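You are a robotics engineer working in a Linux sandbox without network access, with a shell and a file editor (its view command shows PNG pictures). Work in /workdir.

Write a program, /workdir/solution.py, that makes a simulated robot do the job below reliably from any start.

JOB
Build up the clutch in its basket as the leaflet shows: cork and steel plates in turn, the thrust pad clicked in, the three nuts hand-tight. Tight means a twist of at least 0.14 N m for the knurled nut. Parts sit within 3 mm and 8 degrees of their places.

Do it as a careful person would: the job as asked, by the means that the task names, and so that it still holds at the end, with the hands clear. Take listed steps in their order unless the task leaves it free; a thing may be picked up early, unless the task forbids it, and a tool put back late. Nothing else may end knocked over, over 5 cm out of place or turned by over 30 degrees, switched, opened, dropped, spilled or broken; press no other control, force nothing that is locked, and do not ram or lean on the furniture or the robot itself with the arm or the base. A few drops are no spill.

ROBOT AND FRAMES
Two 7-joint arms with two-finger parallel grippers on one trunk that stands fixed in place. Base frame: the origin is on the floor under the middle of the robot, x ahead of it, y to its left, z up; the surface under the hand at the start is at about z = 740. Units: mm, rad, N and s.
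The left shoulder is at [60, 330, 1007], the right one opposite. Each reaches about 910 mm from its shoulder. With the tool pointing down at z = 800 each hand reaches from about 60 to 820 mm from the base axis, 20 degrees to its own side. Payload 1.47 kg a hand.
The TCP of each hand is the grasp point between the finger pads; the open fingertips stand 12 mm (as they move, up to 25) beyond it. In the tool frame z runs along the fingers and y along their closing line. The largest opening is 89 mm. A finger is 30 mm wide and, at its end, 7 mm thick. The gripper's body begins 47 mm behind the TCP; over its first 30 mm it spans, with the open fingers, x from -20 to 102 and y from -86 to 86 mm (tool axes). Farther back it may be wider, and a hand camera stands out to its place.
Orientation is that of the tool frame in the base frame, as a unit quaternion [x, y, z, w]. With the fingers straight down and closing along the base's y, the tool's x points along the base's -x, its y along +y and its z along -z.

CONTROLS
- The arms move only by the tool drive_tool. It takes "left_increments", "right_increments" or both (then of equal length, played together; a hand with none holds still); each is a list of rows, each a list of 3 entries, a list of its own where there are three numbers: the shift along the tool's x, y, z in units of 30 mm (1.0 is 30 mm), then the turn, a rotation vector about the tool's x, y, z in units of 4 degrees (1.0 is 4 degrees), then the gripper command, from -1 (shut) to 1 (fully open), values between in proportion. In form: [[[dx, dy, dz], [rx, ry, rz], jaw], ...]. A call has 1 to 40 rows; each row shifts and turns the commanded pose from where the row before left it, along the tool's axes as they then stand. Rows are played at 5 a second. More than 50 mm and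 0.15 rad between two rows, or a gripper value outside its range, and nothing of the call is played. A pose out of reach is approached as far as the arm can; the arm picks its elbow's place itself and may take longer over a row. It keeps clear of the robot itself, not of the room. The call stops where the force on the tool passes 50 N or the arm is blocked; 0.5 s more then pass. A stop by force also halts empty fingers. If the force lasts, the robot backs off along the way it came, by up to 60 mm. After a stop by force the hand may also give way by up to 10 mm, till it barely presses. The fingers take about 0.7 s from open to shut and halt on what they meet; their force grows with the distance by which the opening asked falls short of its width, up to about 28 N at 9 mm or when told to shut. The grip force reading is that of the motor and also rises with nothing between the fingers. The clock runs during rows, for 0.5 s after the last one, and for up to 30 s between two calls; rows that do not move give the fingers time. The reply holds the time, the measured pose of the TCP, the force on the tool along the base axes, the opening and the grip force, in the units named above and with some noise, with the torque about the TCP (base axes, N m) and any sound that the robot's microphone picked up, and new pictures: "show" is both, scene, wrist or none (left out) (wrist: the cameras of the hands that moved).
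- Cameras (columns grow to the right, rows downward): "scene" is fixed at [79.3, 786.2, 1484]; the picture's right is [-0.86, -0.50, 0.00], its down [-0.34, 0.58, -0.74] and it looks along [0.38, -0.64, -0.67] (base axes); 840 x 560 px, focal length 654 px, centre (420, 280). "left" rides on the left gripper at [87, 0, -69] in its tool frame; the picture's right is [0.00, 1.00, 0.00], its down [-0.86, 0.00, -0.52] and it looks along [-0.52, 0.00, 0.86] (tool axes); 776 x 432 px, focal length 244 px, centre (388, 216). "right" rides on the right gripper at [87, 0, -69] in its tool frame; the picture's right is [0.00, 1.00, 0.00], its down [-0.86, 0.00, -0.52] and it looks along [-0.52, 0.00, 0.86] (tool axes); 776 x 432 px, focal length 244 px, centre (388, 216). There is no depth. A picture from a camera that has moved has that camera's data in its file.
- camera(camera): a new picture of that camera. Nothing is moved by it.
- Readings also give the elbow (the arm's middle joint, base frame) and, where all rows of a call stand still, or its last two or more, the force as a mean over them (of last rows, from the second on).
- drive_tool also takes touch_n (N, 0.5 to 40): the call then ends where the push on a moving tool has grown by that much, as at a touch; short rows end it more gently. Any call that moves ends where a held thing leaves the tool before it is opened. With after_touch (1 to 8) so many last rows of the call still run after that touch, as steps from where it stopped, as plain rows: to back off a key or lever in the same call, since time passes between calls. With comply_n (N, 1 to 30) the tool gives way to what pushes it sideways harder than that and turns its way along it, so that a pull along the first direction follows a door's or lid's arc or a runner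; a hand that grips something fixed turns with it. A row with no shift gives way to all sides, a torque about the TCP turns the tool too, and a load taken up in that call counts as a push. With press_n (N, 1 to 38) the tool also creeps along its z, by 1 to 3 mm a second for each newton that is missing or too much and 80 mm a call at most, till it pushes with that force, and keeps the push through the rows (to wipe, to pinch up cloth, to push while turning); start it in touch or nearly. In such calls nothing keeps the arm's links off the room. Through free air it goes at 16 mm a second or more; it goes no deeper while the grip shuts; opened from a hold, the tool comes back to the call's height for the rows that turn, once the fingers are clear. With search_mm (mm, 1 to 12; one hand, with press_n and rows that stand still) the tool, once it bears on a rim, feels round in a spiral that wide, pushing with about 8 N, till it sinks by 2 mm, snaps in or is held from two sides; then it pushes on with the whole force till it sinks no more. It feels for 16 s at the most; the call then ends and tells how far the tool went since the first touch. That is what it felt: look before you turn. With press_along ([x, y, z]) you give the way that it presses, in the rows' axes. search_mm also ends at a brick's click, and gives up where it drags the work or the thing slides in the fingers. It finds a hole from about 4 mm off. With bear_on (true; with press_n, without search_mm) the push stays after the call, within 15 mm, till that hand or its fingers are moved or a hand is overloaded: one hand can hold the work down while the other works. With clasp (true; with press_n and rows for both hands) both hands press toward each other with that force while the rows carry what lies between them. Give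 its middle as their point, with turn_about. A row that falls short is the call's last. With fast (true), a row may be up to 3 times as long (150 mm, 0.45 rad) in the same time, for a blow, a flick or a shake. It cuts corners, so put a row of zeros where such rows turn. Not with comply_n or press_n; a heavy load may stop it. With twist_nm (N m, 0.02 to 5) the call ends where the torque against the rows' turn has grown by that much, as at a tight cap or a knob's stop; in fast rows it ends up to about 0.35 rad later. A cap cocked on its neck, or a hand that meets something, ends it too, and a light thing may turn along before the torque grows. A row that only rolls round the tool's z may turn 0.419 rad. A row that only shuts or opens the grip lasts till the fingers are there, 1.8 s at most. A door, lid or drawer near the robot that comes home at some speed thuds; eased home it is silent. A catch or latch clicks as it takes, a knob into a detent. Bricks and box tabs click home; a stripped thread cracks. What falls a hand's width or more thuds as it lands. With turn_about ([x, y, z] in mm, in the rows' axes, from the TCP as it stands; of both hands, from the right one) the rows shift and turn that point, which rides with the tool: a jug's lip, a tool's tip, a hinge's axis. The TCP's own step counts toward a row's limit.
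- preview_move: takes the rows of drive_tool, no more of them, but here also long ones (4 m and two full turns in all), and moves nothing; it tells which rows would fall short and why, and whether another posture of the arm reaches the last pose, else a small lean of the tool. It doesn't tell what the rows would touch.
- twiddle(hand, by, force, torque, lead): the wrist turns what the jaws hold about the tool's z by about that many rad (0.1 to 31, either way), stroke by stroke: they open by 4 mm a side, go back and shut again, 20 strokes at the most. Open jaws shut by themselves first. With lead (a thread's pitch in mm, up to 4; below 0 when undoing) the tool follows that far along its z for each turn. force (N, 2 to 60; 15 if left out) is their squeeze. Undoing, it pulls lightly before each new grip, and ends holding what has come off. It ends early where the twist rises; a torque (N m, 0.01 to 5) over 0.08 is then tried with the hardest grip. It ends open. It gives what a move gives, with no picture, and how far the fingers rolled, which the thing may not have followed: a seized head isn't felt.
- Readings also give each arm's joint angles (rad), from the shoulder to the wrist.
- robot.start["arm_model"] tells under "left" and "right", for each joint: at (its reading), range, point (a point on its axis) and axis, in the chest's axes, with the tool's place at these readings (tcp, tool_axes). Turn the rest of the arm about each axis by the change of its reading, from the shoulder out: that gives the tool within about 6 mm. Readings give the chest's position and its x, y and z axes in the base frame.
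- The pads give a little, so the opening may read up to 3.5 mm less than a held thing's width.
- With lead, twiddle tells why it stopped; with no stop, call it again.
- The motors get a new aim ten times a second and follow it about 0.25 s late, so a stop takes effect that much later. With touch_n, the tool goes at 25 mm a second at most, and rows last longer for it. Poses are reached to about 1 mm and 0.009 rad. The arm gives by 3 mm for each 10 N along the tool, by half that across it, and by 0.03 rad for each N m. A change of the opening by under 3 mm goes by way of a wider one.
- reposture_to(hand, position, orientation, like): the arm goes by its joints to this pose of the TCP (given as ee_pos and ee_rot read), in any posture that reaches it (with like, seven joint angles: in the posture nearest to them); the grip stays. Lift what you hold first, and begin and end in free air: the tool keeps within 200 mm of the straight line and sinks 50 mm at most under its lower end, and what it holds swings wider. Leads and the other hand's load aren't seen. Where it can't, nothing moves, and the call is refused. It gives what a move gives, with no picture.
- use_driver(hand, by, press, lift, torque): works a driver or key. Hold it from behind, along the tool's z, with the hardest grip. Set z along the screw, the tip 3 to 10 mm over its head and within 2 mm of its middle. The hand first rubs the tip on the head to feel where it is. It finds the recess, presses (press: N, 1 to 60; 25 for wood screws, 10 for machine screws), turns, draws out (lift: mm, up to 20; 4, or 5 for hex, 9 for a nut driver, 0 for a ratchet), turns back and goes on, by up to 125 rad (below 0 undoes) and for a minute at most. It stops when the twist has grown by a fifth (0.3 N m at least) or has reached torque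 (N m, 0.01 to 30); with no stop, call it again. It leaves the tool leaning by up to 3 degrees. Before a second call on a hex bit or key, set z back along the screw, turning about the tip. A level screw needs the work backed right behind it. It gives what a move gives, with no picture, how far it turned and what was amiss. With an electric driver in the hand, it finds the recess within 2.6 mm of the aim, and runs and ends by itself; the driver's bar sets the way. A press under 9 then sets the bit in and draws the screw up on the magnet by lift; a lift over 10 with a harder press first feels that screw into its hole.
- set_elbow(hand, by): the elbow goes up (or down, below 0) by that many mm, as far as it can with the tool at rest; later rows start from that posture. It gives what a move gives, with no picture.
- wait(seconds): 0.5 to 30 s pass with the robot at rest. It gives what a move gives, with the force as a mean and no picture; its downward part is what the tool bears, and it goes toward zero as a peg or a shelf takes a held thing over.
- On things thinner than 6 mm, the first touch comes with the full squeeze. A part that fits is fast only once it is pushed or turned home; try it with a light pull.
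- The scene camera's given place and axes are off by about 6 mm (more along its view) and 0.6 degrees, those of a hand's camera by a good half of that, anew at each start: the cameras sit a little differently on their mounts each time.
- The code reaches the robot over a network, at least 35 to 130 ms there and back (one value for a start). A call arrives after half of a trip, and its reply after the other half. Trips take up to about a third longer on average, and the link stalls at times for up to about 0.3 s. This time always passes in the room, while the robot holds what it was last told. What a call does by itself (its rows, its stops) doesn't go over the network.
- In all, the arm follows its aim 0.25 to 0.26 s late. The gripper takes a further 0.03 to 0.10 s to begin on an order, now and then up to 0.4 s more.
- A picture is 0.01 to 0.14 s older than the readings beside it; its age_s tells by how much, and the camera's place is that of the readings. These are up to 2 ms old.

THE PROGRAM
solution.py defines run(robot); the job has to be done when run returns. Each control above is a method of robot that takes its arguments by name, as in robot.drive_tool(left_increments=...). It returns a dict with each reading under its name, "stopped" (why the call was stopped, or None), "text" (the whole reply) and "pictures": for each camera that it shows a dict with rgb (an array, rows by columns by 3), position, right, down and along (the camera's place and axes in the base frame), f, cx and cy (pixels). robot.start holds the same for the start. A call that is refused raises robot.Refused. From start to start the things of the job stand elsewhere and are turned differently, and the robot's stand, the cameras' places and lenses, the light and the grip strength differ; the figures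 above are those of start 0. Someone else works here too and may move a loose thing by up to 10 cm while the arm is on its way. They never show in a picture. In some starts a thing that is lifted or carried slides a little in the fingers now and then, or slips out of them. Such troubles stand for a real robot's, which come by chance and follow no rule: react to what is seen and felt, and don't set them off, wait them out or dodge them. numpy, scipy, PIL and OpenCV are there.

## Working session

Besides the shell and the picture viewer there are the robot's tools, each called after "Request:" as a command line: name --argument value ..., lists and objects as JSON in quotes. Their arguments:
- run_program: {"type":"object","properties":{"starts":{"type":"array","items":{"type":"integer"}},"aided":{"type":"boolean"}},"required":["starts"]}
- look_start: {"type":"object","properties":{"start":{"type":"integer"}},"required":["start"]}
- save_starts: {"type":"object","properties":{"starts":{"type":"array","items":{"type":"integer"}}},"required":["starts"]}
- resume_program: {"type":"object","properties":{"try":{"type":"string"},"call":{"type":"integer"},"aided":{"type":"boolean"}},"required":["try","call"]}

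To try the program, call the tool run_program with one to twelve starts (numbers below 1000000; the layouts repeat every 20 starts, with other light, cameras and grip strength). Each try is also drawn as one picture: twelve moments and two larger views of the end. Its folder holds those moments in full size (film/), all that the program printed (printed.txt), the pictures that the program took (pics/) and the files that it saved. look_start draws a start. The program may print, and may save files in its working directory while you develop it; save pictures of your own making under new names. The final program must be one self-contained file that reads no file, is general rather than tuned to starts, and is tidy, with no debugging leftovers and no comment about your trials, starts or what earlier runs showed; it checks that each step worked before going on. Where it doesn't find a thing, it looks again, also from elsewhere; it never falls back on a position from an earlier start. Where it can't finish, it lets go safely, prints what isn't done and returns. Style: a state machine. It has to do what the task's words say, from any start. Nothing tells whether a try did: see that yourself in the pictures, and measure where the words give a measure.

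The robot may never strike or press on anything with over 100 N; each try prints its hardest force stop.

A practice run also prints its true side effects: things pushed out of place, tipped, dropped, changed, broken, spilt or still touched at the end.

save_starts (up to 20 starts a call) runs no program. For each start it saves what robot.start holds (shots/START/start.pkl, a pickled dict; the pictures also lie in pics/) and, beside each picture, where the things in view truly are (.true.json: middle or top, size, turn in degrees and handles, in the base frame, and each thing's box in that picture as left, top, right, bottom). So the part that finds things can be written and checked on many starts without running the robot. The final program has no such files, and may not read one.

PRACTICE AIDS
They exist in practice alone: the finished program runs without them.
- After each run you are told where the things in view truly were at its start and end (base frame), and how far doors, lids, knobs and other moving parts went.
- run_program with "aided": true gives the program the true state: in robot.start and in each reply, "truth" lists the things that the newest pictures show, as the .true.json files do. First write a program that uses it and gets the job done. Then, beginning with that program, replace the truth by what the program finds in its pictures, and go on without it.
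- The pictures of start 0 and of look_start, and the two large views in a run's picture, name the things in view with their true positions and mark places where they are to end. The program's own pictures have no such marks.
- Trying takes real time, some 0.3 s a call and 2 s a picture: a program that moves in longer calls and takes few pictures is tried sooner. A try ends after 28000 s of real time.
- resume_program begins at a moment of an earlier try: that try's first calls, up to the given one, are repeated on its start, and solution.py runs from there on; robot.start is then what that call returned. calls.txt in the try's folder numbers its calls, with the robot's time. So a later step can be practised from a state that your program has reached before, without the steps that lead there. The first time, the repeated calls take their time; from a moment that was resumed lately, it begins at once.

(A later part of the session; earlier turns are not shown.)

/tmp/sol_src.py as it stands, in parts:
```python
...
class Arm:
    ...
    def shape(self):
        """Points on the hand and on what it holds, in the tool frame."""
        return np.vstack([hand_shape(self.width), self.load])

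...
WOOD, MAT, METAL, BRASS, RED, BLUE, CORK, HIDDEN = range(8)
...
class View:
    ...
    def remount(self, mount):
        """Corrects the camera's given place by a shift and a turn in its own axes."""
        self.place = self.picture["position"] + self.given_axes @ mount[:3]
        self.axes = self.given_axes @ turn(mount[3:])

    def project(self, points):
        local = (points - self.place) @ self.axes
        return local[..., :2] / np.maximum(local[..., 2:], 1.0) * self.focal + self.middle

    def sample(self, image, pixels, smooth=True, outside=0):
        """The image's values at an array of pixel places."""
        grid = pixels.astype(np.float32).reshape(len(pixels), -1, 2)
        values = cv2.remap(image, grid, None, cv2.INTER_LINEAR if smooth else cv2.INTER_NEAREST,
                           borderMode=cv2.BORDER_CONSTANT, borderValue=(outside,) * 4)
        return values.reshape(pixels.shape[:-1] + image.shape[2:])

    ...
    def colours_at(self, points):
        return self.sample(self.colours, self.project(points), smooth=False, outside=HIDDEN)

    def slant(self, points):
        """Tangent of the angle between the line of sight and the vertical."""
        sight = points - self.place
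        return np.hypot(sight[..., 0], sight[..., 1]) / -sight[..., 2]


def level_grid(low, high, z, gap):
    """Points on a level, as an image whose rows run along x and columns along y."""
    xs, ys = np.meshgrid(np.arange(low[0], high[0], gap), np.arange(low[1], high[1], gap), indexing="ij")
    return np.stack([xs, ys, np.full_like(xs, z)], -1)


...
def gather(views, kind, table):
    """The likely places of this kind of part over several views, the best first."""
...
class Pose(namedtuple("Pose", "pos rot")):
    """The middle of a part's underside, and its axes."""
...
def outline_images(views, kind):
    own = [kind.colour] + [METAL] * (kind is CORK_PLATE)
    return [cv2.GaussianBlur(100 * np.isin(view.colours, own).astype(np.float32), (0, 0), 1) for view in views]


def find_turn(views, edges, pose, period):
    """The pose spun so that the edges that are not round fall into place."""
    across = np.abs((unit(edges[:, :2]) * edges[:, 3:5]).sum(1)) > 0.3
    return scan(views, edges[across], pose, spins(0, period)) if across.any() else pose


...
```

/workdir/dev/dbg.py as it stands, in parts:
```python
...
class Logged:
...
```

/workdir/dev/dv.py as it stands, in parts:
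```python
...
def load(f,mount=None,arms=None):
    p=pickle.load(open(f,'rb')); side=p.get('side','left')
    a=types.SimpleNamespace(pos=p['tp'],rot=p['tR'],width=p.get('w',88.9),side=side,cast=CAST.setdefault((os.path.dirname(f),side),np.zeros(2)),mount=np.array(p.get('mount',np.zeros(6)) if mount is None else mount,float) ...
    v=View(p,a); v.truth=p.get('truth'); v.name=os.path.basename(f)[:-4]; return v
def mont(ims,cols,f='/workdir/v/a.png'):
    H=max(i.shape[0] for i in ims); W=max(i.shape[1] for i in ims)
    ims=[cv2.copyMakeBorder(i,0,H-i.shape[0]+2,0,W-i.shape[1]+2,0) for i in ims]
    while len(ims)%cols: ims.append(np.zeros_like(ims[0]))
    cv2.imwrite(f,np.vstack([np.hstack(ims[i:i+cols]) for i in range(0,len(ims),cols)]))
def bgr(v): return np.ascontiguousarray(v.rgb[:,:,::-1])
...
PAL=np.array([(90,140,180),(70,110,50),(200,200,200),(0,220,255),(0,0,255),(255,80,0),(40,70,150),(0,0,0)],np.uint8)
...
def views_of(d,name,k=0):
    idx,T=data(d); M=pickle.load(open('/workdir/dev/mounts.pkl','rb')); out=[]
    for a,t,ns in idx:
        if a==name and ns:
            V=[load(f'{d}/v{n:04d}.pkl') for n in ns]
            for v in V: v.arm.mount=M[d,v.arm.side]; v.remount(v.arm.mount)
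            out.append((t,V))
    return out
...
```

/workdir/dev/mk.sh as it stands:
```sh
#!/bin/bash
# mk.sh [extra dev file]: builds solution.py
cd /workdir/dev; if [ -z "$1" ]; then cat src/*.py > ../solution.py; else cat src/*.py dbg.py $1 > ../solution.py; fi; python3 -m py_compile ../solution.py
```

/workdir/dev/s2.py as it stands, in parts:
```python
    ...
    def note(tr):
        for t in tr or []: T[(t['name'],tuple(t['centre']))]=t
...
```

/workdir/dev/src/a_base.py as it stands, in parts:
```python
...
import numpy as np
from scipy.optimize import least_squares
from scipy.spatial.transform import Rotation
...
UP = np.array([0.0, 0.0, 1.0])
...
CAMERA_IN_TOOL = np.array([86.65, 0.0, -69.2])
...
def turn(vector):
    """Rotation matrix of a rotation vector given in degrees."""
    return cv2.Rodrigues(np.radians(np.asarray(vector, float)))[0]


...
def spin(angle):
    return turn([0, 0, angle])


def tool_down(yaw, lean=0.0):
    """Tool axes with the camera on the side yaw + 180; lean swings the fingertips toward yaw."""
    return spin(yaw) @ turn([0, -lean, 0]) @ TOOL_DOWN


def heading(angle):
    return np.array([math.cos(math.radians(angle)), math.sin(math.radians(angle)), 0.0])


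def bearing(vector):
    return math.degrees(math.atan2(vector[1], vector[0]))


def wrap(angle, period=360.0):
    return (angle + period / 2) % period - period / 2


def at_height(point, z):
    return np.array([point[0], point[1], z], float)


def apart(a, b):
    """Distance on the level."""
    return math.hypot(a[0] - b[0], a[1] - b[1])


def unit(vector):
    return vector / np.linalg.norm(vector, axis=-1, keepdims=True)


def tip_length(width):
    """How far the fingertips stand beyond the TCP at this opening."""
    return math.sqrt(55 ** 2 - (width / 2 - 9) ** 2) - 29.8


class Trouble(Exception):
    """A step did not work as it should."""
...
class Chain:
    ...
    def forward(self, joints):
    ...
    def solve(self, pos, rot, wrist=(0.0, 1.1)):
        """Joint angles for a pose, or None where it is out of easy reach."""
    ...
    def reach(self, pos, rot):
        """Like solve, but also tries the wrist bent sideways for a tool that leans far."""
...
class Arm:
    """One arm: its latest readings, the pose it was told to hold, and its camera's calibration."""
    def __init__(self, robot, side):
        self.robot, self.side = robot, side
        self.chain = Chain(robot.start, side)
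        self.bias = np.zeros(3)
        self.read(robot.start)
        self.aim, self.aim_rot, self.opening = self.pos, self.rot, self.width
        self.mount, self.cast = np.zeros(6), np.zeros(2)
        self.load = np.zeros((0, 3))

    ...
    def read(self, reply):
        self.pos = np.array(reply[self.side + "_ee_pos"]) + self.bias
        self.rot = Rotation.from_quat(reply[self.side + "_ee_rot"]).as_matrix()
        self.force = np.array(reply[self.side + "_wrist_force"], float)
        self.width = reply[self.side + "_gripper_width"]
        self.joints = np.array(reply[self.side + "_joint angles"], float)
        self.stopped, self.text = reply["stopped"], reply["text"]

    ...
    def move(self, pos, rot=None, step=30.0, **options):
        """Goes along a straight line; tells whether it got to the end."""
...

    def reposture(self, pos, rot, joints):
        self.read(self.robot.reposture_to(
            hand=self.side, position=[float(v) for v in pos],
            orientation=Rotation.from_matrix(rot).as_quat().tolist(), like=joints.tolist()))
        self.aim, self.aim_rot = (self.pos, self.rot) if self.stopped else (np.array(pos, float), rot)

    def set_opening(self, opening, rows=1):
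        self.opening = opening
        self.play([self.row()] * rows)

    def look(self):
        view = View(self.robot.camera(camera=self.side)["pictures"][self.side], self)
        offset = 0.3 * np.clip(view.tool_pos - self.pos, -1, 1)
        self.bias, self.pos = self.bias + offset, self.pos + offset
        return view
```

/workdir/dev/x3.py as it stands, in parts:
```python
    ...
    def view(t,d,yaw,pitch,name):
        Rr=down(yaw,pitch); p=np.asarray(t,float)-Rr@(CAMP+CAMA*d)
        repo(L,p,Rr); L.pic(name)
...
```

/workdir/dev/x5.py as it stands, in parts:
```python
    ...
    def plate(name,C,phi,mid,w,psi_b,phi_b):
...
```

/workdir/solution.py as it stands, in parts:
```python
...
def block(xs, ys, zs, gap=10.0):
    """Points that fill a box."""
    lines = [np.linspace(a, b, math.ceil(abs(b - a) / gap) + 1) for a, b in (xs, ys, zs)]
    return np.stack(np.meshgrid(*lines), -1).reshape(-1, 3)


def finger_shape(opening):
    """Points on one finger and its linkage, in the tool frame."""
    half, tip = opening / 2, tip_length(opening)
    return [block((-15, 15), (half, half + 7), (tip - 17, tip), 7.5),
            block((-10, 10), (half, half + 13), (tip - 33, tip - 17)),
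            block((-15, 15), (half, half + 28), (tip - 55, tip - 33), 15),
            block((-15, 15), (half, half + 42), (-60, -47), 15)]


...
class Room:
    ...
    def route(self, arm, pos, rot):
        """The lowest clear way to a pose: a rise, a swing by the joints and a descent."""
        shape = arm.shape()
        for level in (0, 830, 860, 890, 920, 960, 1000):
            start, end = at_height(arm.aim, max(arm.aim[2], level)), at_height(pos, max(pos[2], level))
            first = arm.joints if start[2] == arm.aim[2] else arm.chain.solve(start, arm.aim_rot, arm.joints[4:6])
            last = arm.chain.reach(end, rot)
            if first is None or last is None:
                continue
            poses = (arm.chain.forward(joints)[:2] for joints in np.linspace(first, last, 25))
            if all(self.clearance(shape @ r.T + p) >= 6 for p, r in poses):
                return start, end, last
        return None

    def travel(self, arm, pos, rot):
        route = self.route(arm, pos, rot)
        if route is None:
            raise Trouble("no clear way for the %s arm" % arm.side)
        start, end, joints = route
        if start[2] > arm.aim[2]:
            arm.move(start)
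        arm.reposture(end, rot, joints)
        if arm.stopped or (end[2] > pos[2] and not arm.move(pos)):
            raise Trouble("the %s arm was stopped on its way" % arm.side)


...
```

View /workdir/start0/pics/000_scene.png

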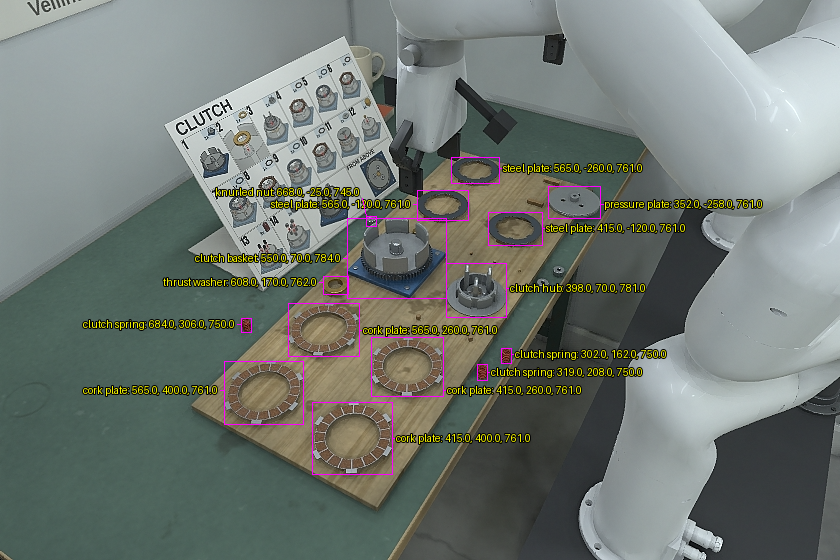

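```bash
cd /workdir/dev; cat x6.py; cat xlib.py; cat cal1.py | head -60
```

```text
def run(robot):
    L=Hand(robot,'left')
    B=np.array([549.4,69.5,870]); az=-28
    for rel in (20,45,70,90,110,135,180):
        Rr=down(az+rel); L.mv(B,Rr)
        for name,step in (('abrupt',3),('gentle',0.6)):
            out=[]
            for d in (U(az),-U(az),U(az),U(az+90),-U(az+90),U(az+90)):
                L.mv(B+1.5*d,Rr,step=step); e=Rz(-az)@(L.p-L.cp); r=np.degrees(Rz(-az)@Rot.from_matrix(L.R@Rr.T).as_rotvec())
                out.append('(%.1f %.1f|%.1f %.1f)'%(e[0],e[1],r[1],r[0]))
            print(rel,name,' '.join(out))
        out=[]
        for dz in (-20,-40,-10):
            L.mv(B+[0,0,dz+15],Rr,step=4); e=Rz(-az)@(L.p-L.cp); r=np.degrees(Rz(-az)@Rot.from_matrix(L.R@Rr.T).as_rotvec())
            out.append('(%.1f %.1f|%.1f %.1f)'%(e[0],e[1],r[1],r[0]))
        print(rel,'vert',' '.join(out))
import numpy as np, cv2, pickle, math, time
from scipy.spatial.transform import Rotation as Rot
DOWN=np.array([[-1.,0,0],[0,1,0],[0,0,-1]])
def Rz(a): return Rot.from_euler('z',a,degrees=True).as_matrix()
def Ry(a): return Rot.from_euler('y',a,degrees=True).as_matrix()
def Rx(a): return Rot.from_euler('x',a,degrees=True).as_matrix()
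def down(yaw=0,pitch=0): return Rz(yaw)@Ry(-pitch)@DOWN
CAMP=np.array([87.,0,-69]); CAMA=np.array([-0.517,0,0.856])
def jaw_of(w): return float(np.clip(w/89*2-1,-1,1))
class Arm:
    def __init__(s,robot,hand):
        s.r=robot; s.h=hand; s.upd(robot.start); s.jaw=jaw_of(s.w); s.n=0
    def upd(s,o):
        s.o=o; h=s.h
        if h+'_ee_pos' in o:
            s.p=np.array(o[h+'_ee_pos'],float); s.R=Rot.from_quat(o[h+'_ee_rot']).as_matrix()
            s.f=np.array(o[h+'_wrist_force']); s.w=o[h+'_gripper_width']; s.tq=np.array(o[h+'_ft_torque']); s.g=o[h+'_grip_force']; s.q=o[h+'_joint angles']
        return o
    def rows(s,p,R,step=40,astep=8,jaw=None,p0=None,R0=None):
        p0=s.p if p0 is None else p0; R0=s.R if R0 is None else R0
        rv=Rot.from_matrix(R0.T@R).as_rotvec(); d=np.asarray(p,float)-p0
        n=max(1,int(math.ceil(max(np.linalg.norm(d)/step,np.degrees(np.linalg.norm(rv))/astep))))
        out=[]
        for i in range(n):
            Ri=R0@Rot.from_rotvec(rv*i/n).as_matrix()
            out.append([list(map(float,Ri.T@d/n/30)),list(map(float,np.degrees(rv/n)/4)),s.jaw if jaw is None else jaw])
        return out
    def drive(s,rows,**k):
        s.jaw=rows[-1][2]
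        return s.upd(s.r.drive_tool(**{s.h+'_increments':rows},**k))
    def go(s,p,R=None,step=40,astep=8,w=None,**k):
        R=s.R if R is None else R
        if w is not None: s.jaw=jaw_of(w)
        rows=s.rows(p,R,step,astep)
        while rows:
            o=s.drive(rows[:40],**k); rows=rows[40:]
            if o['stopped']: break
        return o
    def still(s,n=2,**k): return s.drive([[[0,0,0],[0,0,0],s.jaw]]*n,**k)
    def grip(s,w,n=1,**k):
        s.jaw=jaw_of(w); return s.still(n,**k)
    def pic(s,name=None):
        o=s.r.camera(camera=s.h); p=o['pictures'][s.h]
        if name:
            cv2.imwrite(name+'.png',p['rgb'][:,:,::-1]); pickle.dump(dict(p,tp=s.p,tR=s.R,truth=o.get('truth')),open(name+'.pkl','wb'))
        return p
    def look(s,target,dist,R,name=None):
        p=np.asarray(target,float)-R@(CAMP+CAMA*dist)
        o=s.go(p,R); s.say('look'); return s.pic(name)
    def say(s,t=''):
        e=Rot.from_matrix(s.R@DOWN.T).as_euler('ZYX',degrees=True)
        print(t,s.h,'t',s.o.get('t'),'p',s.p.round(1),'ypr',e.round(2),'f',s.f,'tq',s.tq,'w',s.w,'g',s.g,s.o.get('stopped'))
class Kin:
    def __init__(s,start,hand):
        m=start['arm_model'][hand]; c=np.array(start['chest position'])
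        s.at=np.array(m['at']); s.lim=np.array(m['range']); s.pt=np.array(m['point'])+c; s.ax=np.array(m['axis']); s.ax/=np.linalg.norm(s.ax,axis=1)[:,None]
        s.tcp=np.array(m['tcp'])+c; s.R=np.array(m['tool_axes']).T
    def fk(s,q):
        R=np.eye(3); t=np.zeros(3); P=[];A=[]
        for i in range(7):
            P.append(R@s.pt[i]+t); A.append(R@s.ax[i])
            Ri=Rot.from_rotvec(s.ax[i]*(q[i]-s.at[i])).as_matrix()
            t=R@(s.pt[i]-Ri@s.pt[i])+t; R=R@Ri
        return R@s.tcp+t,R@s.R,np.array(P),np.array(A)
    def ik(s,p,R,q0=None,q3=0.):
        sh=s.pt[0]; az=math.atan2(p[1]-sh[1],p[0]-sh[0])
        if q0 is None:
            q0=np.array([az*s.ax[0][2],0.3,q3,1.8,0,1.1,0.]); 
            _,R0,_,A=s.fk(q0); q0[6]=Rot.from_matrix(R@R0.T).as_rotvec()@A[6]
        q=np.array(q0,float); q[2]=q3; free=[0,1,3,4,5,6]
        for it in range(60):
            t,Rq,P,A=s.fk(q); e=np.r_[p-t,300*Rot.from_matrix(R@Rq.T).as_rotvec()]
            if np.linalg.norm(e)<0.05: break
            J=np.vstack([np.cross(A,t-P).T,300*A.T])[:,free]
            d=np.linalg.solve(J.T@J+100*np.eye(6),J.T@e); q[free]+=d*min(1,0.4/np.abs(d).max())
        q[6]=(q[6]+np.pi)%(2*np.pi)-np.pi
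        return q,np.linalg.norm(e)
def repo(A,p,R):
    if not hasattr(A,'k'): A.k=Kin(A.r.start,A.h)
    q,e=A.k.ik(np.array(p,float),R); t0=A.o['t']
    o=A.upd(A.r.reposture_to(hand=A.h,position=list(map(float,p)),orientation=list(map(float,Rot.from_matrix(R).as_quat())),like=list(map(float,q))))
    print('repo',A.h,np.round(p),'want',q.round(2),round(e,2),'got',A.q,'err',(A.p-p).round(1),np.degrees(Rot.from_matrix(A.R@R.T).as_rotvec()).round(2),'dt',round(o['t']-t0,1),o['stopped'])
    return o
def tip(w): return math.sqrt(55**2-(w/2-9)**2)-29.8
class Hand(Arm):
    def __init__(s,robot,hand):
        super().__init__(robot,hand); s.cp=s.p.copy(); s.cR=s.R.copy(); s.k=Kin(robot.start,hand)
    def sync(s): s.cp=s.p.copy(); s.cR=s.R.copy()
    def mv(s,p,R=None,step=40,astep=8,w=None,**k):
        R=s.cR if R is None else R; p=np.array(p,float)
        if w is not None: s.jaw=jaw_of(w)
        rows=s.rows(p,R,step,astep,p0=s.cp,R0=s.cR); p0=s.cp
        while rows:
            o=s.drive(rows[:40],**k); rows=rows[40:]
            if o['stopped']: break
        if o['stopped'] and 'row\'s line' in o['stopped']:
            d=(p-p0)/np.linalg.norm(p-p0); s.cp=p0+d*((s.p-p0)@d)
        elif o['stopped'] or np.linalg.norm(s.p-p)>2.5 or 'press_n' in k: s.sync()
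        else: s.cp=p; s.cR=R
        return o
    def fine(s,p,R=None,tol=0.45,n=5,**k):
        R=s.cR if R is None else R; p=np.array(p,float); s.mv(p,R,**k)
        for i in range(n):
            e=s.p-p
            if np.hypot(*e[:2])<tol and abs(e[2])<0.7: break
            s.cp=s.cp+e*(0.6 if np.linalg.norm(e)<1.5 else 0.9); s.mv(p,R)
    def rp(s,p,R):
        repo(s,p,R); s.cp=np.array(p,float); s.cR=R
    def up(s,z,**k): return s.mv([s.cp[0],s.cp[1],z],**k)
    def snd(s):
        for l in s.o['text'].split('\n'):
            if not l.startswith(('left_','right_','chest','t:','left joints','right joints','hardest','stops so')): print('    |',l)
def U(a): return np.array([math.cos(math.radians(a)),math.sin(math.radians(a)),0])
def P(xy,z): return np.array([xy[0],xy[1],z],float)
class Logged:
    def __init__(s,r): s.r=r; s.start=r.start; s.Refused=r.Refused; s.n=0; s.f=open('log.txt','w')
    def __getattr__(s,name):
        def call(**k):
            o=getattr(s.r,name)(**k); s.n+=1
            h='right' if ('right_increments' in k or 'right' in (k.get('hand'),k.get('camera'))) else 'left'
            kk={a:(len(b) if 'incr' in a else b) for a,b in k.items() if a not in('like','position','orientation')}
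            line=f'{s.n} {name} {kk}'
            if h+'_ee_pos' in o and name!='camera':
                e=Rot.from_matrix(Rot.from_quat(o[h+'_ee_rot']).as_matrix()@DOWN.T).as_euler('ZYX',degrees=True).round(1)+0
                line+=f" t{o['t']} p{o[h+'_ee_pos']} ypr{e.tolist()} f{o[h+'_wrist_force']} w{o[h+'_gripper_width']} g{o[h+'_grip_force']}"
            ex=[l for l in o['text'].split('\n') if not l.startswith(('left_','right_','chest','t:','left joints','right joints','hardest','stops so'))]
            s.f.write(line.replace("'",'').replace('_increments','').replace('drive_tool','drv')+(' | '+' | '.join(ex) if name!='camera' and ex else '')+'\n'); s.f.flush()
            return o
        return call
from xvis import *
V=[load(f'../runs/006_start0/cal{i}.pkl') for i in range(11)]
def model(x):
    ro,ri,rt,hw=x
    m=np.vstack([arcn(ro,0,12,48,20),arcn(ri,0,0,60,24),seg([rt,-hw+1,0],[rt,hw-1,0],n=8),seg([ro+1,-hw,0],[rt-1,-hw,0],n=3),seg([rt-1,hw,0],[ro+1,hw,0],n=3)])
    return rep(m,6)
x=np.r_[np.zeros(10),415,260,763,-60,49,35.5,55,7]
def pts(x): return place(model(x[14:]),x[10:13],x[13])
for it,(w,free) in enumerate([(8,6),(5,6),(3,6),(2,6),(1.5,6),(1.5,6),(1.5,7),(1.5,8),(1.5,10)]):
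    X,T=pts(x); obs=[]
    for v in V:
        v.set(x[:10]); u,n,g=v.edges(X,T,w)
        # only edges whose side wall faces away from the camera, or seen from above
        N=np.cross(T,[0,0,1.]); r=np.linalg.norm(X[:,:2]-x[10:12],axis=1); N[r<40]*=-1
        d=v.p-X; d/=np.linalg.norm(d,axis=1)[:,None]
        ok=(g>6)&((N*d).sum(1)<0.05); obs.append((u,n,ok))
    idx=list(range(free))+list(range(10,14))+(list(range(14,18)) if it>2 else [])
    def res(y):
        z=x.copy(); z[idx]=y; X,T=pts(z); r=[]
        for v,(u,n,ok) in zip(V,obs):
            v.set(z[:10]); r.append(((v.proj(X)-u)*n).sum(1)[ok])
        return np.concatenate(r)
    s=least_squares(res,x[idx],loss='soft_l1',f_scale=0.3); x[idx]=s.x
    print(x.round(2),np.median(np.abs(s.fun)).round(3),len(s.fun))
    if it==5: np.save('cal0.npy',x[:10]); xx=x.copy()
x=xx; X,T=pts(x)
for v in V:
    v.set(x[:10]); u,n,g=v.edges(X,T,1.5)
    N=np.cross(T,[0,0,1.]); r=np.linalg.norm(X[:,:2]-x[10:12],axis=1); N[r<40]*=-1
    d=v.p-X; d/=np.linalg.norm(d,axis=1)[:,None]; ok=(g>6)&((N*d).sum(1)<0.05)
    s=least_squares(lambda y:((v.proj(place(model(x[14:]),y[:3],y[3])[0])-u)*n).sum(1)[ok],x[10:14],loss='soft_l1',f_scale=0.3)
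    print((s.x-x[10:14]).round(2),np.median(np.abs(s.fun)).round(3))
```

```bash
cd /workdir/dev; cat > t.py <<'E'
from dv import *
d='../runs/012_start27'
V=[v[0] for t,v in views_of(d,'survey')]
print(len(V))
ims=[]
for z in (752,):
    g=level_grid((180,-480),(800,600),z,1.0); best=np.full(g.shape[:2],9.); im=np.zeros(g.shape,np.uint8); C=np.zeros(g.shape[:2],np.uint8)+7
    for v in V:
        s=v.slant(g); c=v.colours_at(g); s[c==HIDDEN]=9; m=s<best; best[m]=s[m]; im[m]=v.sample(bgr(v),v.project(g))[m]; C[m]=c[m]
    ims+=[im[::-1,::-1].copy(),PAL[C][::-1,::-1].copy()]
mont(ims,1)
E
python3 t.py
```

```text
15
```

View /workdir/v/a.png

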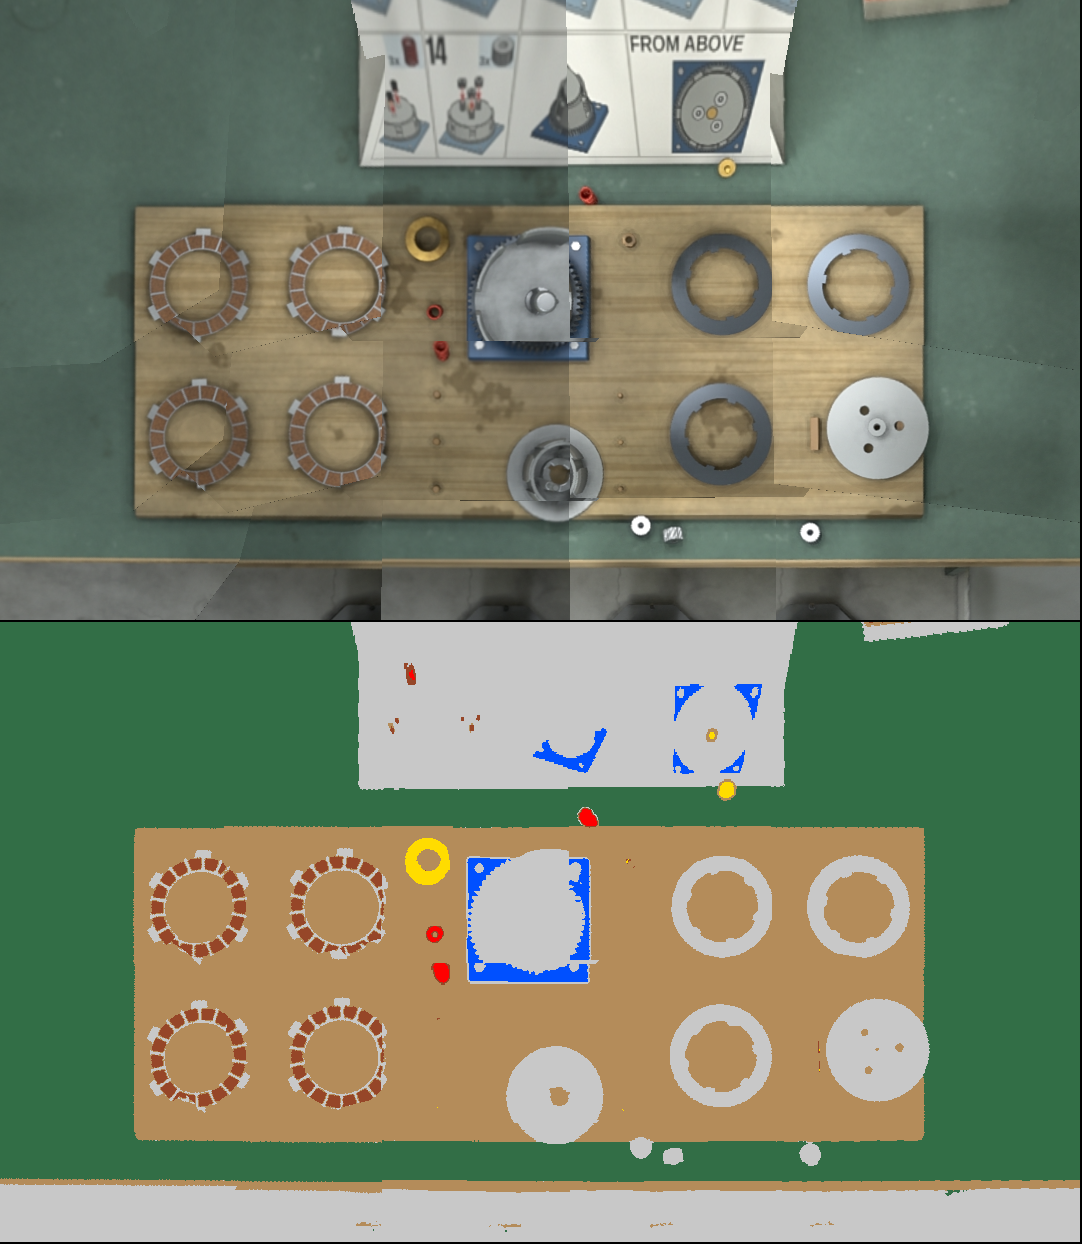

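```bash
cd /workdir/dev; cp -r src src_old; cat > src/e_room.py <<'E'

# ---------------------------------------------------------------- keeping clear

BOARD_HEIGHT = 12.0
Post = namedtuple("Post", "centre radius top")


def block(xs, ys, zs, gap=10.0):
    """Points that fill a box."""
    lines = [np.linspace(a, b, math.ceil(abs(b - a) / gap) + 1) for a, b in (xs, ys, zs)]
    return np.stack(np.meshgrid(*lines), -1).reshape(-1, 3)


def finger_shape(opening):
    """Points on one finger and its linkage, in the tool frame."""
    half, tip = opening / 2, tip_length(opening)
    return [block((-15, 15), (half, half + 6.5), (tip - 17, tip), 4.3),
            block((-10, 10), (half, half + 13), (tip - 33, tip - 17), 7),
            block((-15, 15), (half, half + 28), (tip - 55, tip - 33), 15),
            block((-15, 15), (half, half + 42), (-60, -47), 15)]


def both_sides(points):
    return np.vstack([points, points * [1, -1, 1]])


BODY = np.vstack([block((-20, 20), (-50, 50), (-77, -47), 20),
                  block((62, 104), (-24, 24), (-95, -47), 16),
                  block((-42, 42), (-55, 55), (-260, -77), 45)])


def hand_shape(opening):
    return np.vstack([both_sides(np.vstack(finger_shape(opening))), BODY])


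def gap_to(posts, points):
    """The least room between points and upright cylinders."""
    return min((np.maximum(np.hypot(*(points[:, :2] - centre[:2]).T) - radius, points[:, 2] - top).min()
                for centre, radius, top in posts), default=math.inf)


def opened(mask, size):
    """A mask without the pieces that are narrower than size."""
    return cv2.morphologyEx(mask.astype(np.uint8), cv2.MORPH_OPEN, np.ones((size, size), np.uint8))


class Part:
    """A part and the place where it was last seen."""

    def __init__(self, kind, pos):
        self.kind, self.pos = kind, pos

    def post(self):
        if self.kind in SMALL:
            return Post(self.pos, 12, self.pos[2] + 22)
        return Post(self.pos, self.kind.outer + 5, self.pos[2] + self.kind.height + 2)


class Room:
    """What the hands must keep clear of: the table, the board, the leaflet behind, and the parts."""

    def __init__(self):
        self.table = 740.0
        self.board, self.board_size = Pose(np.zeros(3), np.eye(3)), np.zeros(2)
        self.ys, self.backs = [0.0], [2000.0]
        self.parts, self.fixed = [], []

    @property
    def board_top(self):
        return self.table + BOARD_HEIGHT

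    def chart(self, views):
        """Finds the board's outline and the line behind it where the free mat ends."""
        grid = level_grid((120, -600), (1000, 740), self.board_top, 2)
        colours = np.array([view.colours_at(grid) for view in views])
        wood = opened((colours == WOOD).any(0) & ~(colours == MAT).any(0), 7)
        count, labels, stats, _ = cv2.connectedComponentsWithStats(wood)
        if count < 2 or stats[1:, 4].max() < 10000:
            raise Trouble("the board is not in sight")
        outline = grid[labels == 1 + np.argmax(stats[1:, 4])][:, :2].astype(np.float32)
        centre, _, angle = cv2.minAreaRect(outline)
        self.board = Pose(at_height(centre, self.board_top), spin(wrap(angle, 90)))
        self.board_size = np.abs((outline - centre) @ self.board.rot[:2, :2]).max(0)
        grid[..., 2] = self.table
        colours = np.array([view.colours_at(grid) for view in views])
        behind = (grid - self.board.pos) @ self.board.rot[:, 0] > self.board_size[0] + 6
        taken = opened(behind & (colours != HIDDEN).any(0) & ~(colours == MAT).any(0), 19)
        self.ys = grid[0, :, 1]
        self.backs = minimum_filter1d(np.where(taken, grid[..., 0], 2000.0).min(0), 9)

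    def off_board(self, points):
        """How far points lie outside the board's outline; below 0 within it."""
        return (np.abs((points - self.board.pos) @ self.board.rot)[..., :2] - self.board_size).max(-1)

    def ground(self, points):
        return np.where(self.off_board(points) < 0, self.board_top, self.table)

    def back(self, points):
        return np.interp(points[..., 1], self.ys, self.backs)

    def off_leaflet(self, points):
        return (0.87 * (self.back(points) - points[:, 0]) + 0.47 * (points[:, 2] - self.table)).min()

    def posts(self, but=None):
        return self.fixed + [part.post() for part in self.parts if part is not but]

    def clearance(self, points):
        """The least room between these points and anything known, low fixtures on the board included."""
        return min(points[:, 2].min() - self.board_top - 12, self.off_leaflet(points), gap_to(self.posts(), points))

    def route(self, arm, pos, rot):
        """The lowest clear way to a pose: a rise, a swing by the joints and a descent."""
        shape = arm.shape()
        if arm.chain.reach(pos, rot) is None:
            return None
        for level in self.table + np.array([0, 90, 120, 150, 180, 220, 260]):
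            start, end = at_height(arm.aim, max(arm.aim[2], level)), at_height(pos, max(pos[2], level))
            first = arm.joints if start[2] == arm.aim[2] else arm.chain.solve(start, arm.aim_rot, arm.joints[4:6])
            last = arm.chain.reach(end, rot)
            if first is None or last is None:
                continue
            poses = (arm.chain.forward(joints)[:2] for joints in np.linspace(first, last, 25))
            if all(self.clearance(shape @ r.T + p) >= 8 for p, r in poses):
                return start, end, last
        return None

    def travel(self, arm, pos, rot):
        """Takes the hand to a pose; tells whether there was a way."""
        route = self.route(arm, pos, rot)
        if route is None:
            return False
        start, end, joints = route
        if start[2] > arm.aim[2] and not arm.move(start):
            raise Trouble("the %s arm was stopped while rising" % arm.side)
        if not arm.reposture(end, rot, joints):
            return False
        if arm.stopped or (end[2] > pos[2] and not arm.move(pos)):
            raise Trouble("the %s arm was stopped on its way" % arm.side)
        return True

    def park(self, arm):
        for pos in ([280, 400, 1000], [330, 400, 1000]):
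            pos = np.array(pos, float) * [1, arm.sign, 1]
            rot = tool_down(bearing(pos - arm.chain.shoulder) + 20 * arm.sign)
            if apart(arm.aim, pos) < 1 or self.travel(arm, pos, rot):
                return
        raise Trouble("the %s arm cannot get out of the way" % arm.side)

    def sight(self, arm, target, side, distance, slant=0.36):
        """A view of the target, or None; side is the hand's turn from the arm's direction."""
        azimuth = bearing(target - arm.chain.shoulder)
        choices = itertools.product((0, 15, -15, 30, -30), (0, 20, -20, 40, -40), (0, 25, 50, 80))
        for lean, shift, further in sorted(choices, key=lambda c: 3 * abs(c[0]) + abs(c[1]) + c[2]):
            rot = turn(heading(azimuth - 90) * lean) @ tool_down(azimuth + arm.sign * side + shift)
            pos = target - rot @ (CAMERA_IN_TOOL + (distance + further) * np.array([-slant, 0, 1]))
            if self.clearance(arm.shape() @ rot.T + pos) >= 10 and self.travel(arm, pos, rot):
                return arm.look()
        return None

    def circle(self, arm, target, distance, slant=0.36, sides=(60, 180, 300)):
        """Views of the target from several sides, beginning with the side that the wrist is nearest to."""
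        now = arm.sign * (bearing(-arm.rot[:, 0]) - bearing(arm.pos - arm.chain.shoulder)) % 360
        views = [self.sight(arm, target, side, distance, slant) for side in (sides if now < 180 else sides[::-1])]
        return [view for view in views if view]


# ---------------------------------------------------------------- looking over the table


def sweep(room, arm, ys):
    """Views from above along several lines across the board."""
    views, rear = [], room.board.pos[0] + room.board_size[0] - 10
    for count, y in enumerate(ys):
        for x in np.linspace(270, rear, 3)[::(-1) ** count]:
            way = np.array([x, y, 0]) - at_height(arm.chain.shoulder, 0)
            pos = at_height(arm.chain.shoulder + unit(way) * np.clip(np.linalg.norm(way), 235, 670), room.table + 185)
            if room.travel(arm, pos, tool_down(arm.sign * max(0, arm.sign * bearing(way) + 14))):
                views.append(arm.look())
    return views


def find_parts(room, views, wanted, known=()):
    """The likeliest places of the wanted kinds, of which none lies on another or on the leaflet."""
    found = [(kind in SMALL, -score, Part(kind, point - UP * kind.height / 2))
             for kind in set(wanted) for score, point in gather(views, kind, room.table)
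             if score > 0.4 and point[0] < room.back(point) + 12]
    parts = []
    for _, _, part in sorted(found, key=lambda entry: entry[:2]):
        more = sum(other.kind is part.kind for other in parts) < wanted.count(part.kind)
        if more and not any(overlap(part, other) for other in parts + list(known)):
            parts.append(part)
    return parts


def overlap(part, other):
    distance = apart(part.pos, other.pos)
    if part.kind in SMALL and other.kind not in SMALL:
        return other.kind.inner - 14 < distance < other.kind.outer + 6
    return distance < 0.8 * min(part.kind.outer, other.kind.outer) + 3


def calibrate(room, arm, plate):
    """Finds how the hand's camera really sits, from many views of one steel plate."""
    views = [room.sight(arm, plate.pos, *stand) for stand in (
        (30, 140, 0.3), (60, 130, 0.8), (90, 230, 0.3), (150, 140, 0.1),
        (180, 130, 0.8), (210, 230, 0.5), (270, 140, 0.3), (310, 130, 0.8))]
    views, model = [view for view in views if view], MODELS[STEEL_PLATE]
    if len(views) < 5:
        return False
    pose, _ = fit(views, model.outline, Pose(plate.pos, np.eye(3)), (14, 8), images=outline_images(views, STEEL_PLATE))
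    pose, _ = fit(views, model.outline, pose, (10, 6, 3), images=outline_images(views, STEEL_PLATE), calibrate=True)
    pose = find_turn(views, model.edges, pose, model.period)
    pose, share = fit(views, model.edges, pose, (2.5, 1.5, 1.5), tipping=True, calibrate=True)
    if share < 0.7:
        arm.mount = np.zeros(6)
    return share >= 0.7
E
python3 - <<'E'
import re
p='/workdir/dev/src/a_base.py'; s=open(p).read()
s=s.replace("from scipy.optimize import least_squares","from scipy.ndimage import minimum_filter1d\nfrom scipy.optimize import least_squares")
s=s.replace("""        self.robot, self.side = robot, side
""","""        self.robot, self.side, self.sign = robot, side, 1 if side == "left" else -1
""")
s=s.replace("""    def reposture(self, pos, rot, joints):
        self.read(self.robot.reposture_to(
            hand=self.side, position=[float(v) for v in pos],
            orientation=Rotation.from_matrix(rot).as_quat().tolist(), like=joints.tolist()))
        self.aim, self.aim_rot = (self.pos, self.rot) if self.stopped else (np.array(pos, float), rot)
""","""    def reposture(self, pos, rot, joints):
        \"\"\"Swings to a pose by the joints; tells whether the robot took the order.\"\"\"
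        try:
            self.read(self.robot.reposture_to(
                hand=self.side, position=[float(v) for v in pos],
                orientation=Rotation.from_matrix(rot).as_quat().tolist(), like=joints.tolist()))
        except self.robot.Refused:
            return False
        self.aim, self.aim_rot = (self.pos, self.rot) if self.stopped else (np.array(pos, float), rot)
        return True
""")
open(p,'w').write(s)
E
cat > s3.py <<'E'

def run(robot):
    robot=Logged(robot)
    L=Arm(robot,'left'); R=Arm(robot,'right'); room=Room(); T={}
    room.park(R)
    room.travel(L,np.array([380.,100,1050]),tool_down(0)); ov=L.look(); room.chart([ov])
    robot.note('board',room.board.pos,room.board.yaw,room.board_size,room.backs[::25])
    y=room.board.pos[1]
    V=sweep(room,L,[y,y+200,y+380]); room.park(L)
    V+=sweep(room,R,[y-390,y-190]); room.park(R)
    wanted=[BASKET,WASHER,HUB]+[CORK_PLATE]*4+[STEEL_PLATE]*3+[PRESSURE_PLATE,PAD]+[SPRING]*3+[NUT]*3
    room.chart(V); room.parts=find_parts(room,V,wanted)
    index=[('survey',None,[v.n for v in V])]
    for A in (R,L):
        st=min([p for p in room.parts if p.kind is STEEL_PLATE],key=lambda p:apart(p.pos,L.chain.shoulder))
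        n=robot.n; ok=calibrate(room,A,st); robot.note('cal',A.side,ok,A.mount)
        index.append(('cal',A.mount,[n,robot.n]))
        for p in sorted(room.parts,key=lambda p:p.pos[1]):
            left=apart(p.pos,L.chain.shoulder)<680 and p.pos[1]>-165
            if left==(A is L) and p.kind in SMALL:
                W=room.circle(A,p.pos+UP*7,135,0.7)
                index.append((p.kind.name,p.pos,[v.n for v in W]))
        room.park(A)
    for v in V: v.remount(v.arm.mount)
    room.chart(V)
    robot.note('board',room.board.pos,room.board.yaw,room.board_size,room.backs[::25])
    pickle.dump(index,open('index.pkl','wb'))
    print(len(room.parts),[(a,len(n)) for a,t,n in index[1:] if a!='cal' and len(n)<3])
E
./mk.sh s3.py; python3 - <<'E'
import json
print(json.load(open('/workdir/shots/0/pics/000_left.true.json'))[:2] if 1 else 0)
E
```

```text
Traceback (most recent call last):
  File "<stdin>", line 2, in <module>
KeyError: slice(None, 2, None)
```

Request:
run_program --starts '[7,8,15,1]' --aided true

```text
start 7: the program ran to its end; ended at 139 s after 121 calls; force stops 0; side effects: none; picture: runs/013_start7/film.png
truly, at the start (base frame, mm): clutch basket middle [500.0, 70.0, 784.0], turned -90.0 degrees; thrust washer middle [558.0, 170.0, 762.0], turned -90.0 degrees; clutch hub middle [327.0, 44.0, 781.0], turned 169.0 degrees; cork plate middle [365.0, 260.0, 761.0], turned -60.0 degrees; steel plate middle [365.0, -120.0, 761.0], turned -78.0 degrees; cork plate middle [515.0, 260.0, 761.0], turned -63.0 degrees; steel plate middle [515.0, -120.0, 761.0], turned -107.0 degrees; cork plate middle [365.0, 400.0, 761.0], turned -57.0 degrees; steel plate middle [515.0, -260.0, 761.0], turned -40.0 degrees; cork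 plate middle [515.0, 400.0, 761.0], turned -61.0 degrees; pressure plate middle [370.0, -279.0, 763.0], turned 96.0 degrees; clutch spring middle [489.0, 162.0, 762.0], turned -152.0 degrees; clutch spring middle [603.0, 12.0, 750.0], turned 22.0 degrees; clutch spring middle [445.0, 157.0, 762.0], turned 171.0 degrees; thrust pad middle [632.0, -127.0, 751.0], turned -170.0 degrees; knurled nut middle [265.0, -74.0, 750.0], turned -82.0 degrees
truly, at the end (base frame, mm): clutch basket middle [500.0, 70.0, 784.0], turned -90.0 degrees; thrust washer middle [558.0, 170.0, 762.0], turned -90.0 degrees; clutch hub middle [327.0, 44.0, 781.0], turned 169.0 degrees; cork plate middle [365.0, 260.0, 761.0], turned -60.0 degrees; steel plate middle [365.0, -120.0, 761.0], turned -78.0 degrees; cork plate middle [515.0, 260.0, 761.0], turned -63.0 degrees; steel plate middle [515.0, -120.0, 761.0], turned -107.0 degrees; cork plate middle [365.0, 400.0, 761.0], turned -57.0 degrees; steel plate middle [515.0, -260.0, 761.0], turned -40.0 degrees; cork plate middle [515.0, 400.0, 761.0], turned -61.0 degrees; pressure plate middle [370.0, -279.0, 763.0], turned 96.0 degrees; clutch spring middle [489.0, 162.0, 762.0], turned -152.0 degrees; clutch spring middle [445.0, 157.0, 762.0], turned 171.0 degrees; thrust pad middle [632.0, -127.0, 751.0], turned -170.0 degrees; knurled nut middle [265.0, -74.0, 750.0], turned -82.0 degrees; knurled nut middle [268.0, -211.0, 745.0], turned -88.0 degrees
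18 []

start 8: the program ran to its end; ended at 147 s after 114 calls; force stops 0; side effects: none; picture: runs/013_start8/film.png
truly, at the start (base frame, mm): clutch basket middle [617.0, 41.0, 784.0], turned 105.0 degrees; thrust washer middle [658.0, 170.0, 762.0], turned -90.0 degrees; clutch hub middle [395.0, 31.0, 781.0], turned -108.0 degrees; cork plate middle [465.0, 260.0, 761.0], turned -60.0 degrees; steel plate middle [465.0, -120.0, 761.0], turned -78.0 degrees; cork plate middle [615.0, 260.0, 761.0], turned -63.0 degrees; steel plate middle [615.0, -120.0, 761.0], turned -107.0 degrees; cork plate middle [465.0, 400.0, 761.0], turned -57.0 degrees; steel plate middle [615.0, -260.0, 761.0], turned -40.0 degrees; cork plate middle [615.0, 400.0, 761.0], turned -61.0 degrees; pressure plate middle [461.0, -285.0, 763.0], turned 17.0 degrees; clutch spring middle [416.0, 132.0, 762.0], turned 136.0 degrees; clutch spring middle [508.0, 47.0, 762.0], turned -70.0 degrees; clutch spring middle [366.0, 331.0, 750.0], turned -178.0 degrees; thrust pad middle [720.0, -234.0, 747.0], turned -167.0 degrees; knurled nut middle [704.0, -77.0, 751.0], turned -80.0 degrees
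truly, at the end (base frame, mm): clutch basket middle [617.0, 41.0, 784.0], turned 105.0 degrees; thrust washer middle [658.0, 170.0, 762.0], turned -90.0 degrees; clutch hub middle [395.0, 31.0, 781.0], turned -108.0 degrees; cork plate middle [465.0, 260.0, 761.0], turned -60.0 degrees; steel plate middle [465.0, -120.0, 761.0], turned -78.0 degrees; cork plate middle [615.0, 260.0, 761.0], turned -63.0 degrees; steel plate middle [615.0, -120.0, 761.0], turned -107.0 degrees; cork plate middle [465.0, 400.0, 761.0], turned -57.0 degrees; steel plate middle [615.0, -260.0, 761.0], turned -40.0 degrees; cork plate middle [615.0, 400.0, 761.0], turned -61.0 degrees; pressure plate middle [461.0, -285.0, 763.0], turned 17.0 degrees; clutch spring middle [366.0, 331.0, 750.0], turned -178.0 degrees; thrust pad middle [720.0, -234.0, 747.0], turned -167.0 degrees; knurled nut middle [704.0, -77.0, 751.0], turned -80.0 degrees; knurled nut middle [370.0, -94.0, 745.0], turned 27.0 degrees; knurled nut middle [366.0, -57.0, 745.0], turned -79.0 degrees
16 []

start 15: the program ran to its end; ended at 140 s after 116 calls; force stops 0; side effects: none; picture: runs/013_start15/film.png
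truly, at the start (base frame, mm): clutch basket middle [458.0, 75.0, 784.0], turned -90.0 degrees; thrust washer middle [516.0, 175.0, 762.0], turned -90.0 degrees; clutch hub middle [306.0, 75.0, 781.0], turned -70.0 degrees; cork plate middle [323.0, 265.0, 761.0], turned -60.0 degrees; steel plate middle [323.0, -115.0, 761.0], turned -78.0 degrees; cork plate middle [473.0, 265.0, 761.0], turned -63.0 degrees; steel plate middle [473.0, -115.0, 761.0], turned -107.0 degrees; cork plate middle [324.0, 405.0, 761.0], turned -57.0 degrees; steel plate middle [473.0, -255.0, 761.0], turned -40.0 degrees; cork plate middle [474.0, 405.0, 761.0], turned -61.0 degrees; pressure plate middle [261.0, -333.0, 757.0], turned 138.0 degrees; clutch spring middle [223.0, -3.0, 747.0], turned -110.0 degrees; thrust pad middle [428.0, 158.0, 759.0], turned -2.0 degrees; knurled nut middle [270.0, -17.0, 757.0], turned -90.0 degrees; knurled nut middle [256.0, -221.0, 757.0], turned 54.0 degrees; knurled nut middle [234.0, -80.0, 751.0], turned -161.0 degrees
truly, at the end (base frame, mm): clutch basket middle [458.0, 75.0, 784.0], turned -90.0 degrees; thrust washer middle [516.0, 175.0, 762.0], turned -90.0 degrees; clutch hub middle [306.0, 75.0, 781.0], turned -70.0 degrees; cork plate middle [323.0, 265.0, 761.0], turned -60.0 degrees; steel plate middle [323.0, -115.0, 761.0], turned -78.0 degrees; cork plate middle [473.0, 265.0, 761.0], turned -63.0 degrees; steel plate middle [473.0, -115.0, 761.0], turned -107.0 degrees; cork plate middle [324.0, 405.0, 761.0], turned -57.0 degrees; steel plate middle [473.0, -255.0, 761.0], turned -40.0 degrees; cork plate middle [474.0, 405.0, 761.0], turned -61.0 degrees; pressure plate middle [261.0, -333.0, 757.0], turned 138.0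 degrees; clutch spring middle [207.0, 288.0, 750.0], turned -165.0 degrees; clutch spring middle [215.0, -44.0, 747.0], turned 162.0 degrees; thrust pad middle [428.0, 158.0, 759.0], turned -2.0 degrees; knurled nut middle [270.0, -17.0, 757.0], turned -90.0 degrees; knurled nut middle [256.0, -221.0, 757.0], turned 54.0 degrees
18 []

start 1: the program ran to its end; ended at 148 s after 121 calls; force stops 0; side effects: none; picture: runs/013_start1/film.png
truly, at the start (base frame, mm): clutch basket middle [450.0, 120.0, 784.0], turned -90.0 degrees; thrust washer middle [508.0, 220.0, 762.0], turned -90.0 degrees; clutch hub middle [245.0, 158.0, 781.0], turned -26.0 degrees; cork plate middle [315.0, 310.0, 761.0], turned -60.0 degrees; steel plate middle [315.0, -70.0, 761.0], turned -78.0 degrees; cork plate middle [465.0, 310.0, 761.0], turned -63.0 degrees; steel plate middle [465.0, -70.0, 761.0], turned -107.0 degrees; cork plate middle [315.0, 450.0, 761.0], turned -57.0 degrees; steel plate middle [465.0, -210.0, 761.0], turned -40.0 degrees; cork plate middle [465.0, 450.0, 761.0], turned -61.0 degrees; pressure plate middle [247.0, -271.0, 758.0], turned 69.0 degrees; clutch spring middle [205.0, 70.0, 750.0], turned 149.0 degrees; clutch spring middle [205.0, 422.0, 750.0], turned 179.0 degrees; clutch spring middle [347.0, 64.0, 762.0], turned 53.0 degrees; thrust pad middle [574.0, 15.0, 747.0], turned -129.0 degrees; knurled nut middle [204.0, -28.0, 745.0], turned 141.0 degrees
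truly, at the end (base frame, mm): clutch basket middle [450.0, 120.0, 784.0], turned -90.0 degrees; thrust washer middle [508.0, 220.0, 762.0], turned -90.0 degrees; clutch hub middle [245.0, 158.0, 781.0], turned -26.0 degrees; cork plate middle [315.0, 310.0, 761.0], turned -60.0 degrees; steel plate middle [315.0, -70.0, 761.0], turned -78.0 degrees; cork plate middle [465.0, 310.0, 761.0], turned -63.0 degrees; steel plate middle [465.0, -70.0, 761.0], turned -107.0 degrees; cork plate middle [315.0, 450.0, 761.0], turned -57.0 degrees; steel plate middle [465.0, -210.0, 761.0], turned -40.0 degrees; cork plate middle [465.0, 450.0, 761.0], turned -61.0 degrees; pressure plate middle [247.0, -271.0, 758.0], turned 69.0 degrees; clutch spring middle [205.0, 70.0, 750.0], turned 149.0 degrees; clutch spring middle [205.0, 422.0, 750.0], turned 179.0 degrees; clutch spring middle [347.0, 64.0, 762.0], turned 53.0 degrees; thrust pad middle [574.0, 15.0, 747.0], turned -129.0 degrees; knurled nut middle [204.0, -28.0, 745.0], turned 141.0 degrees
18 []
```

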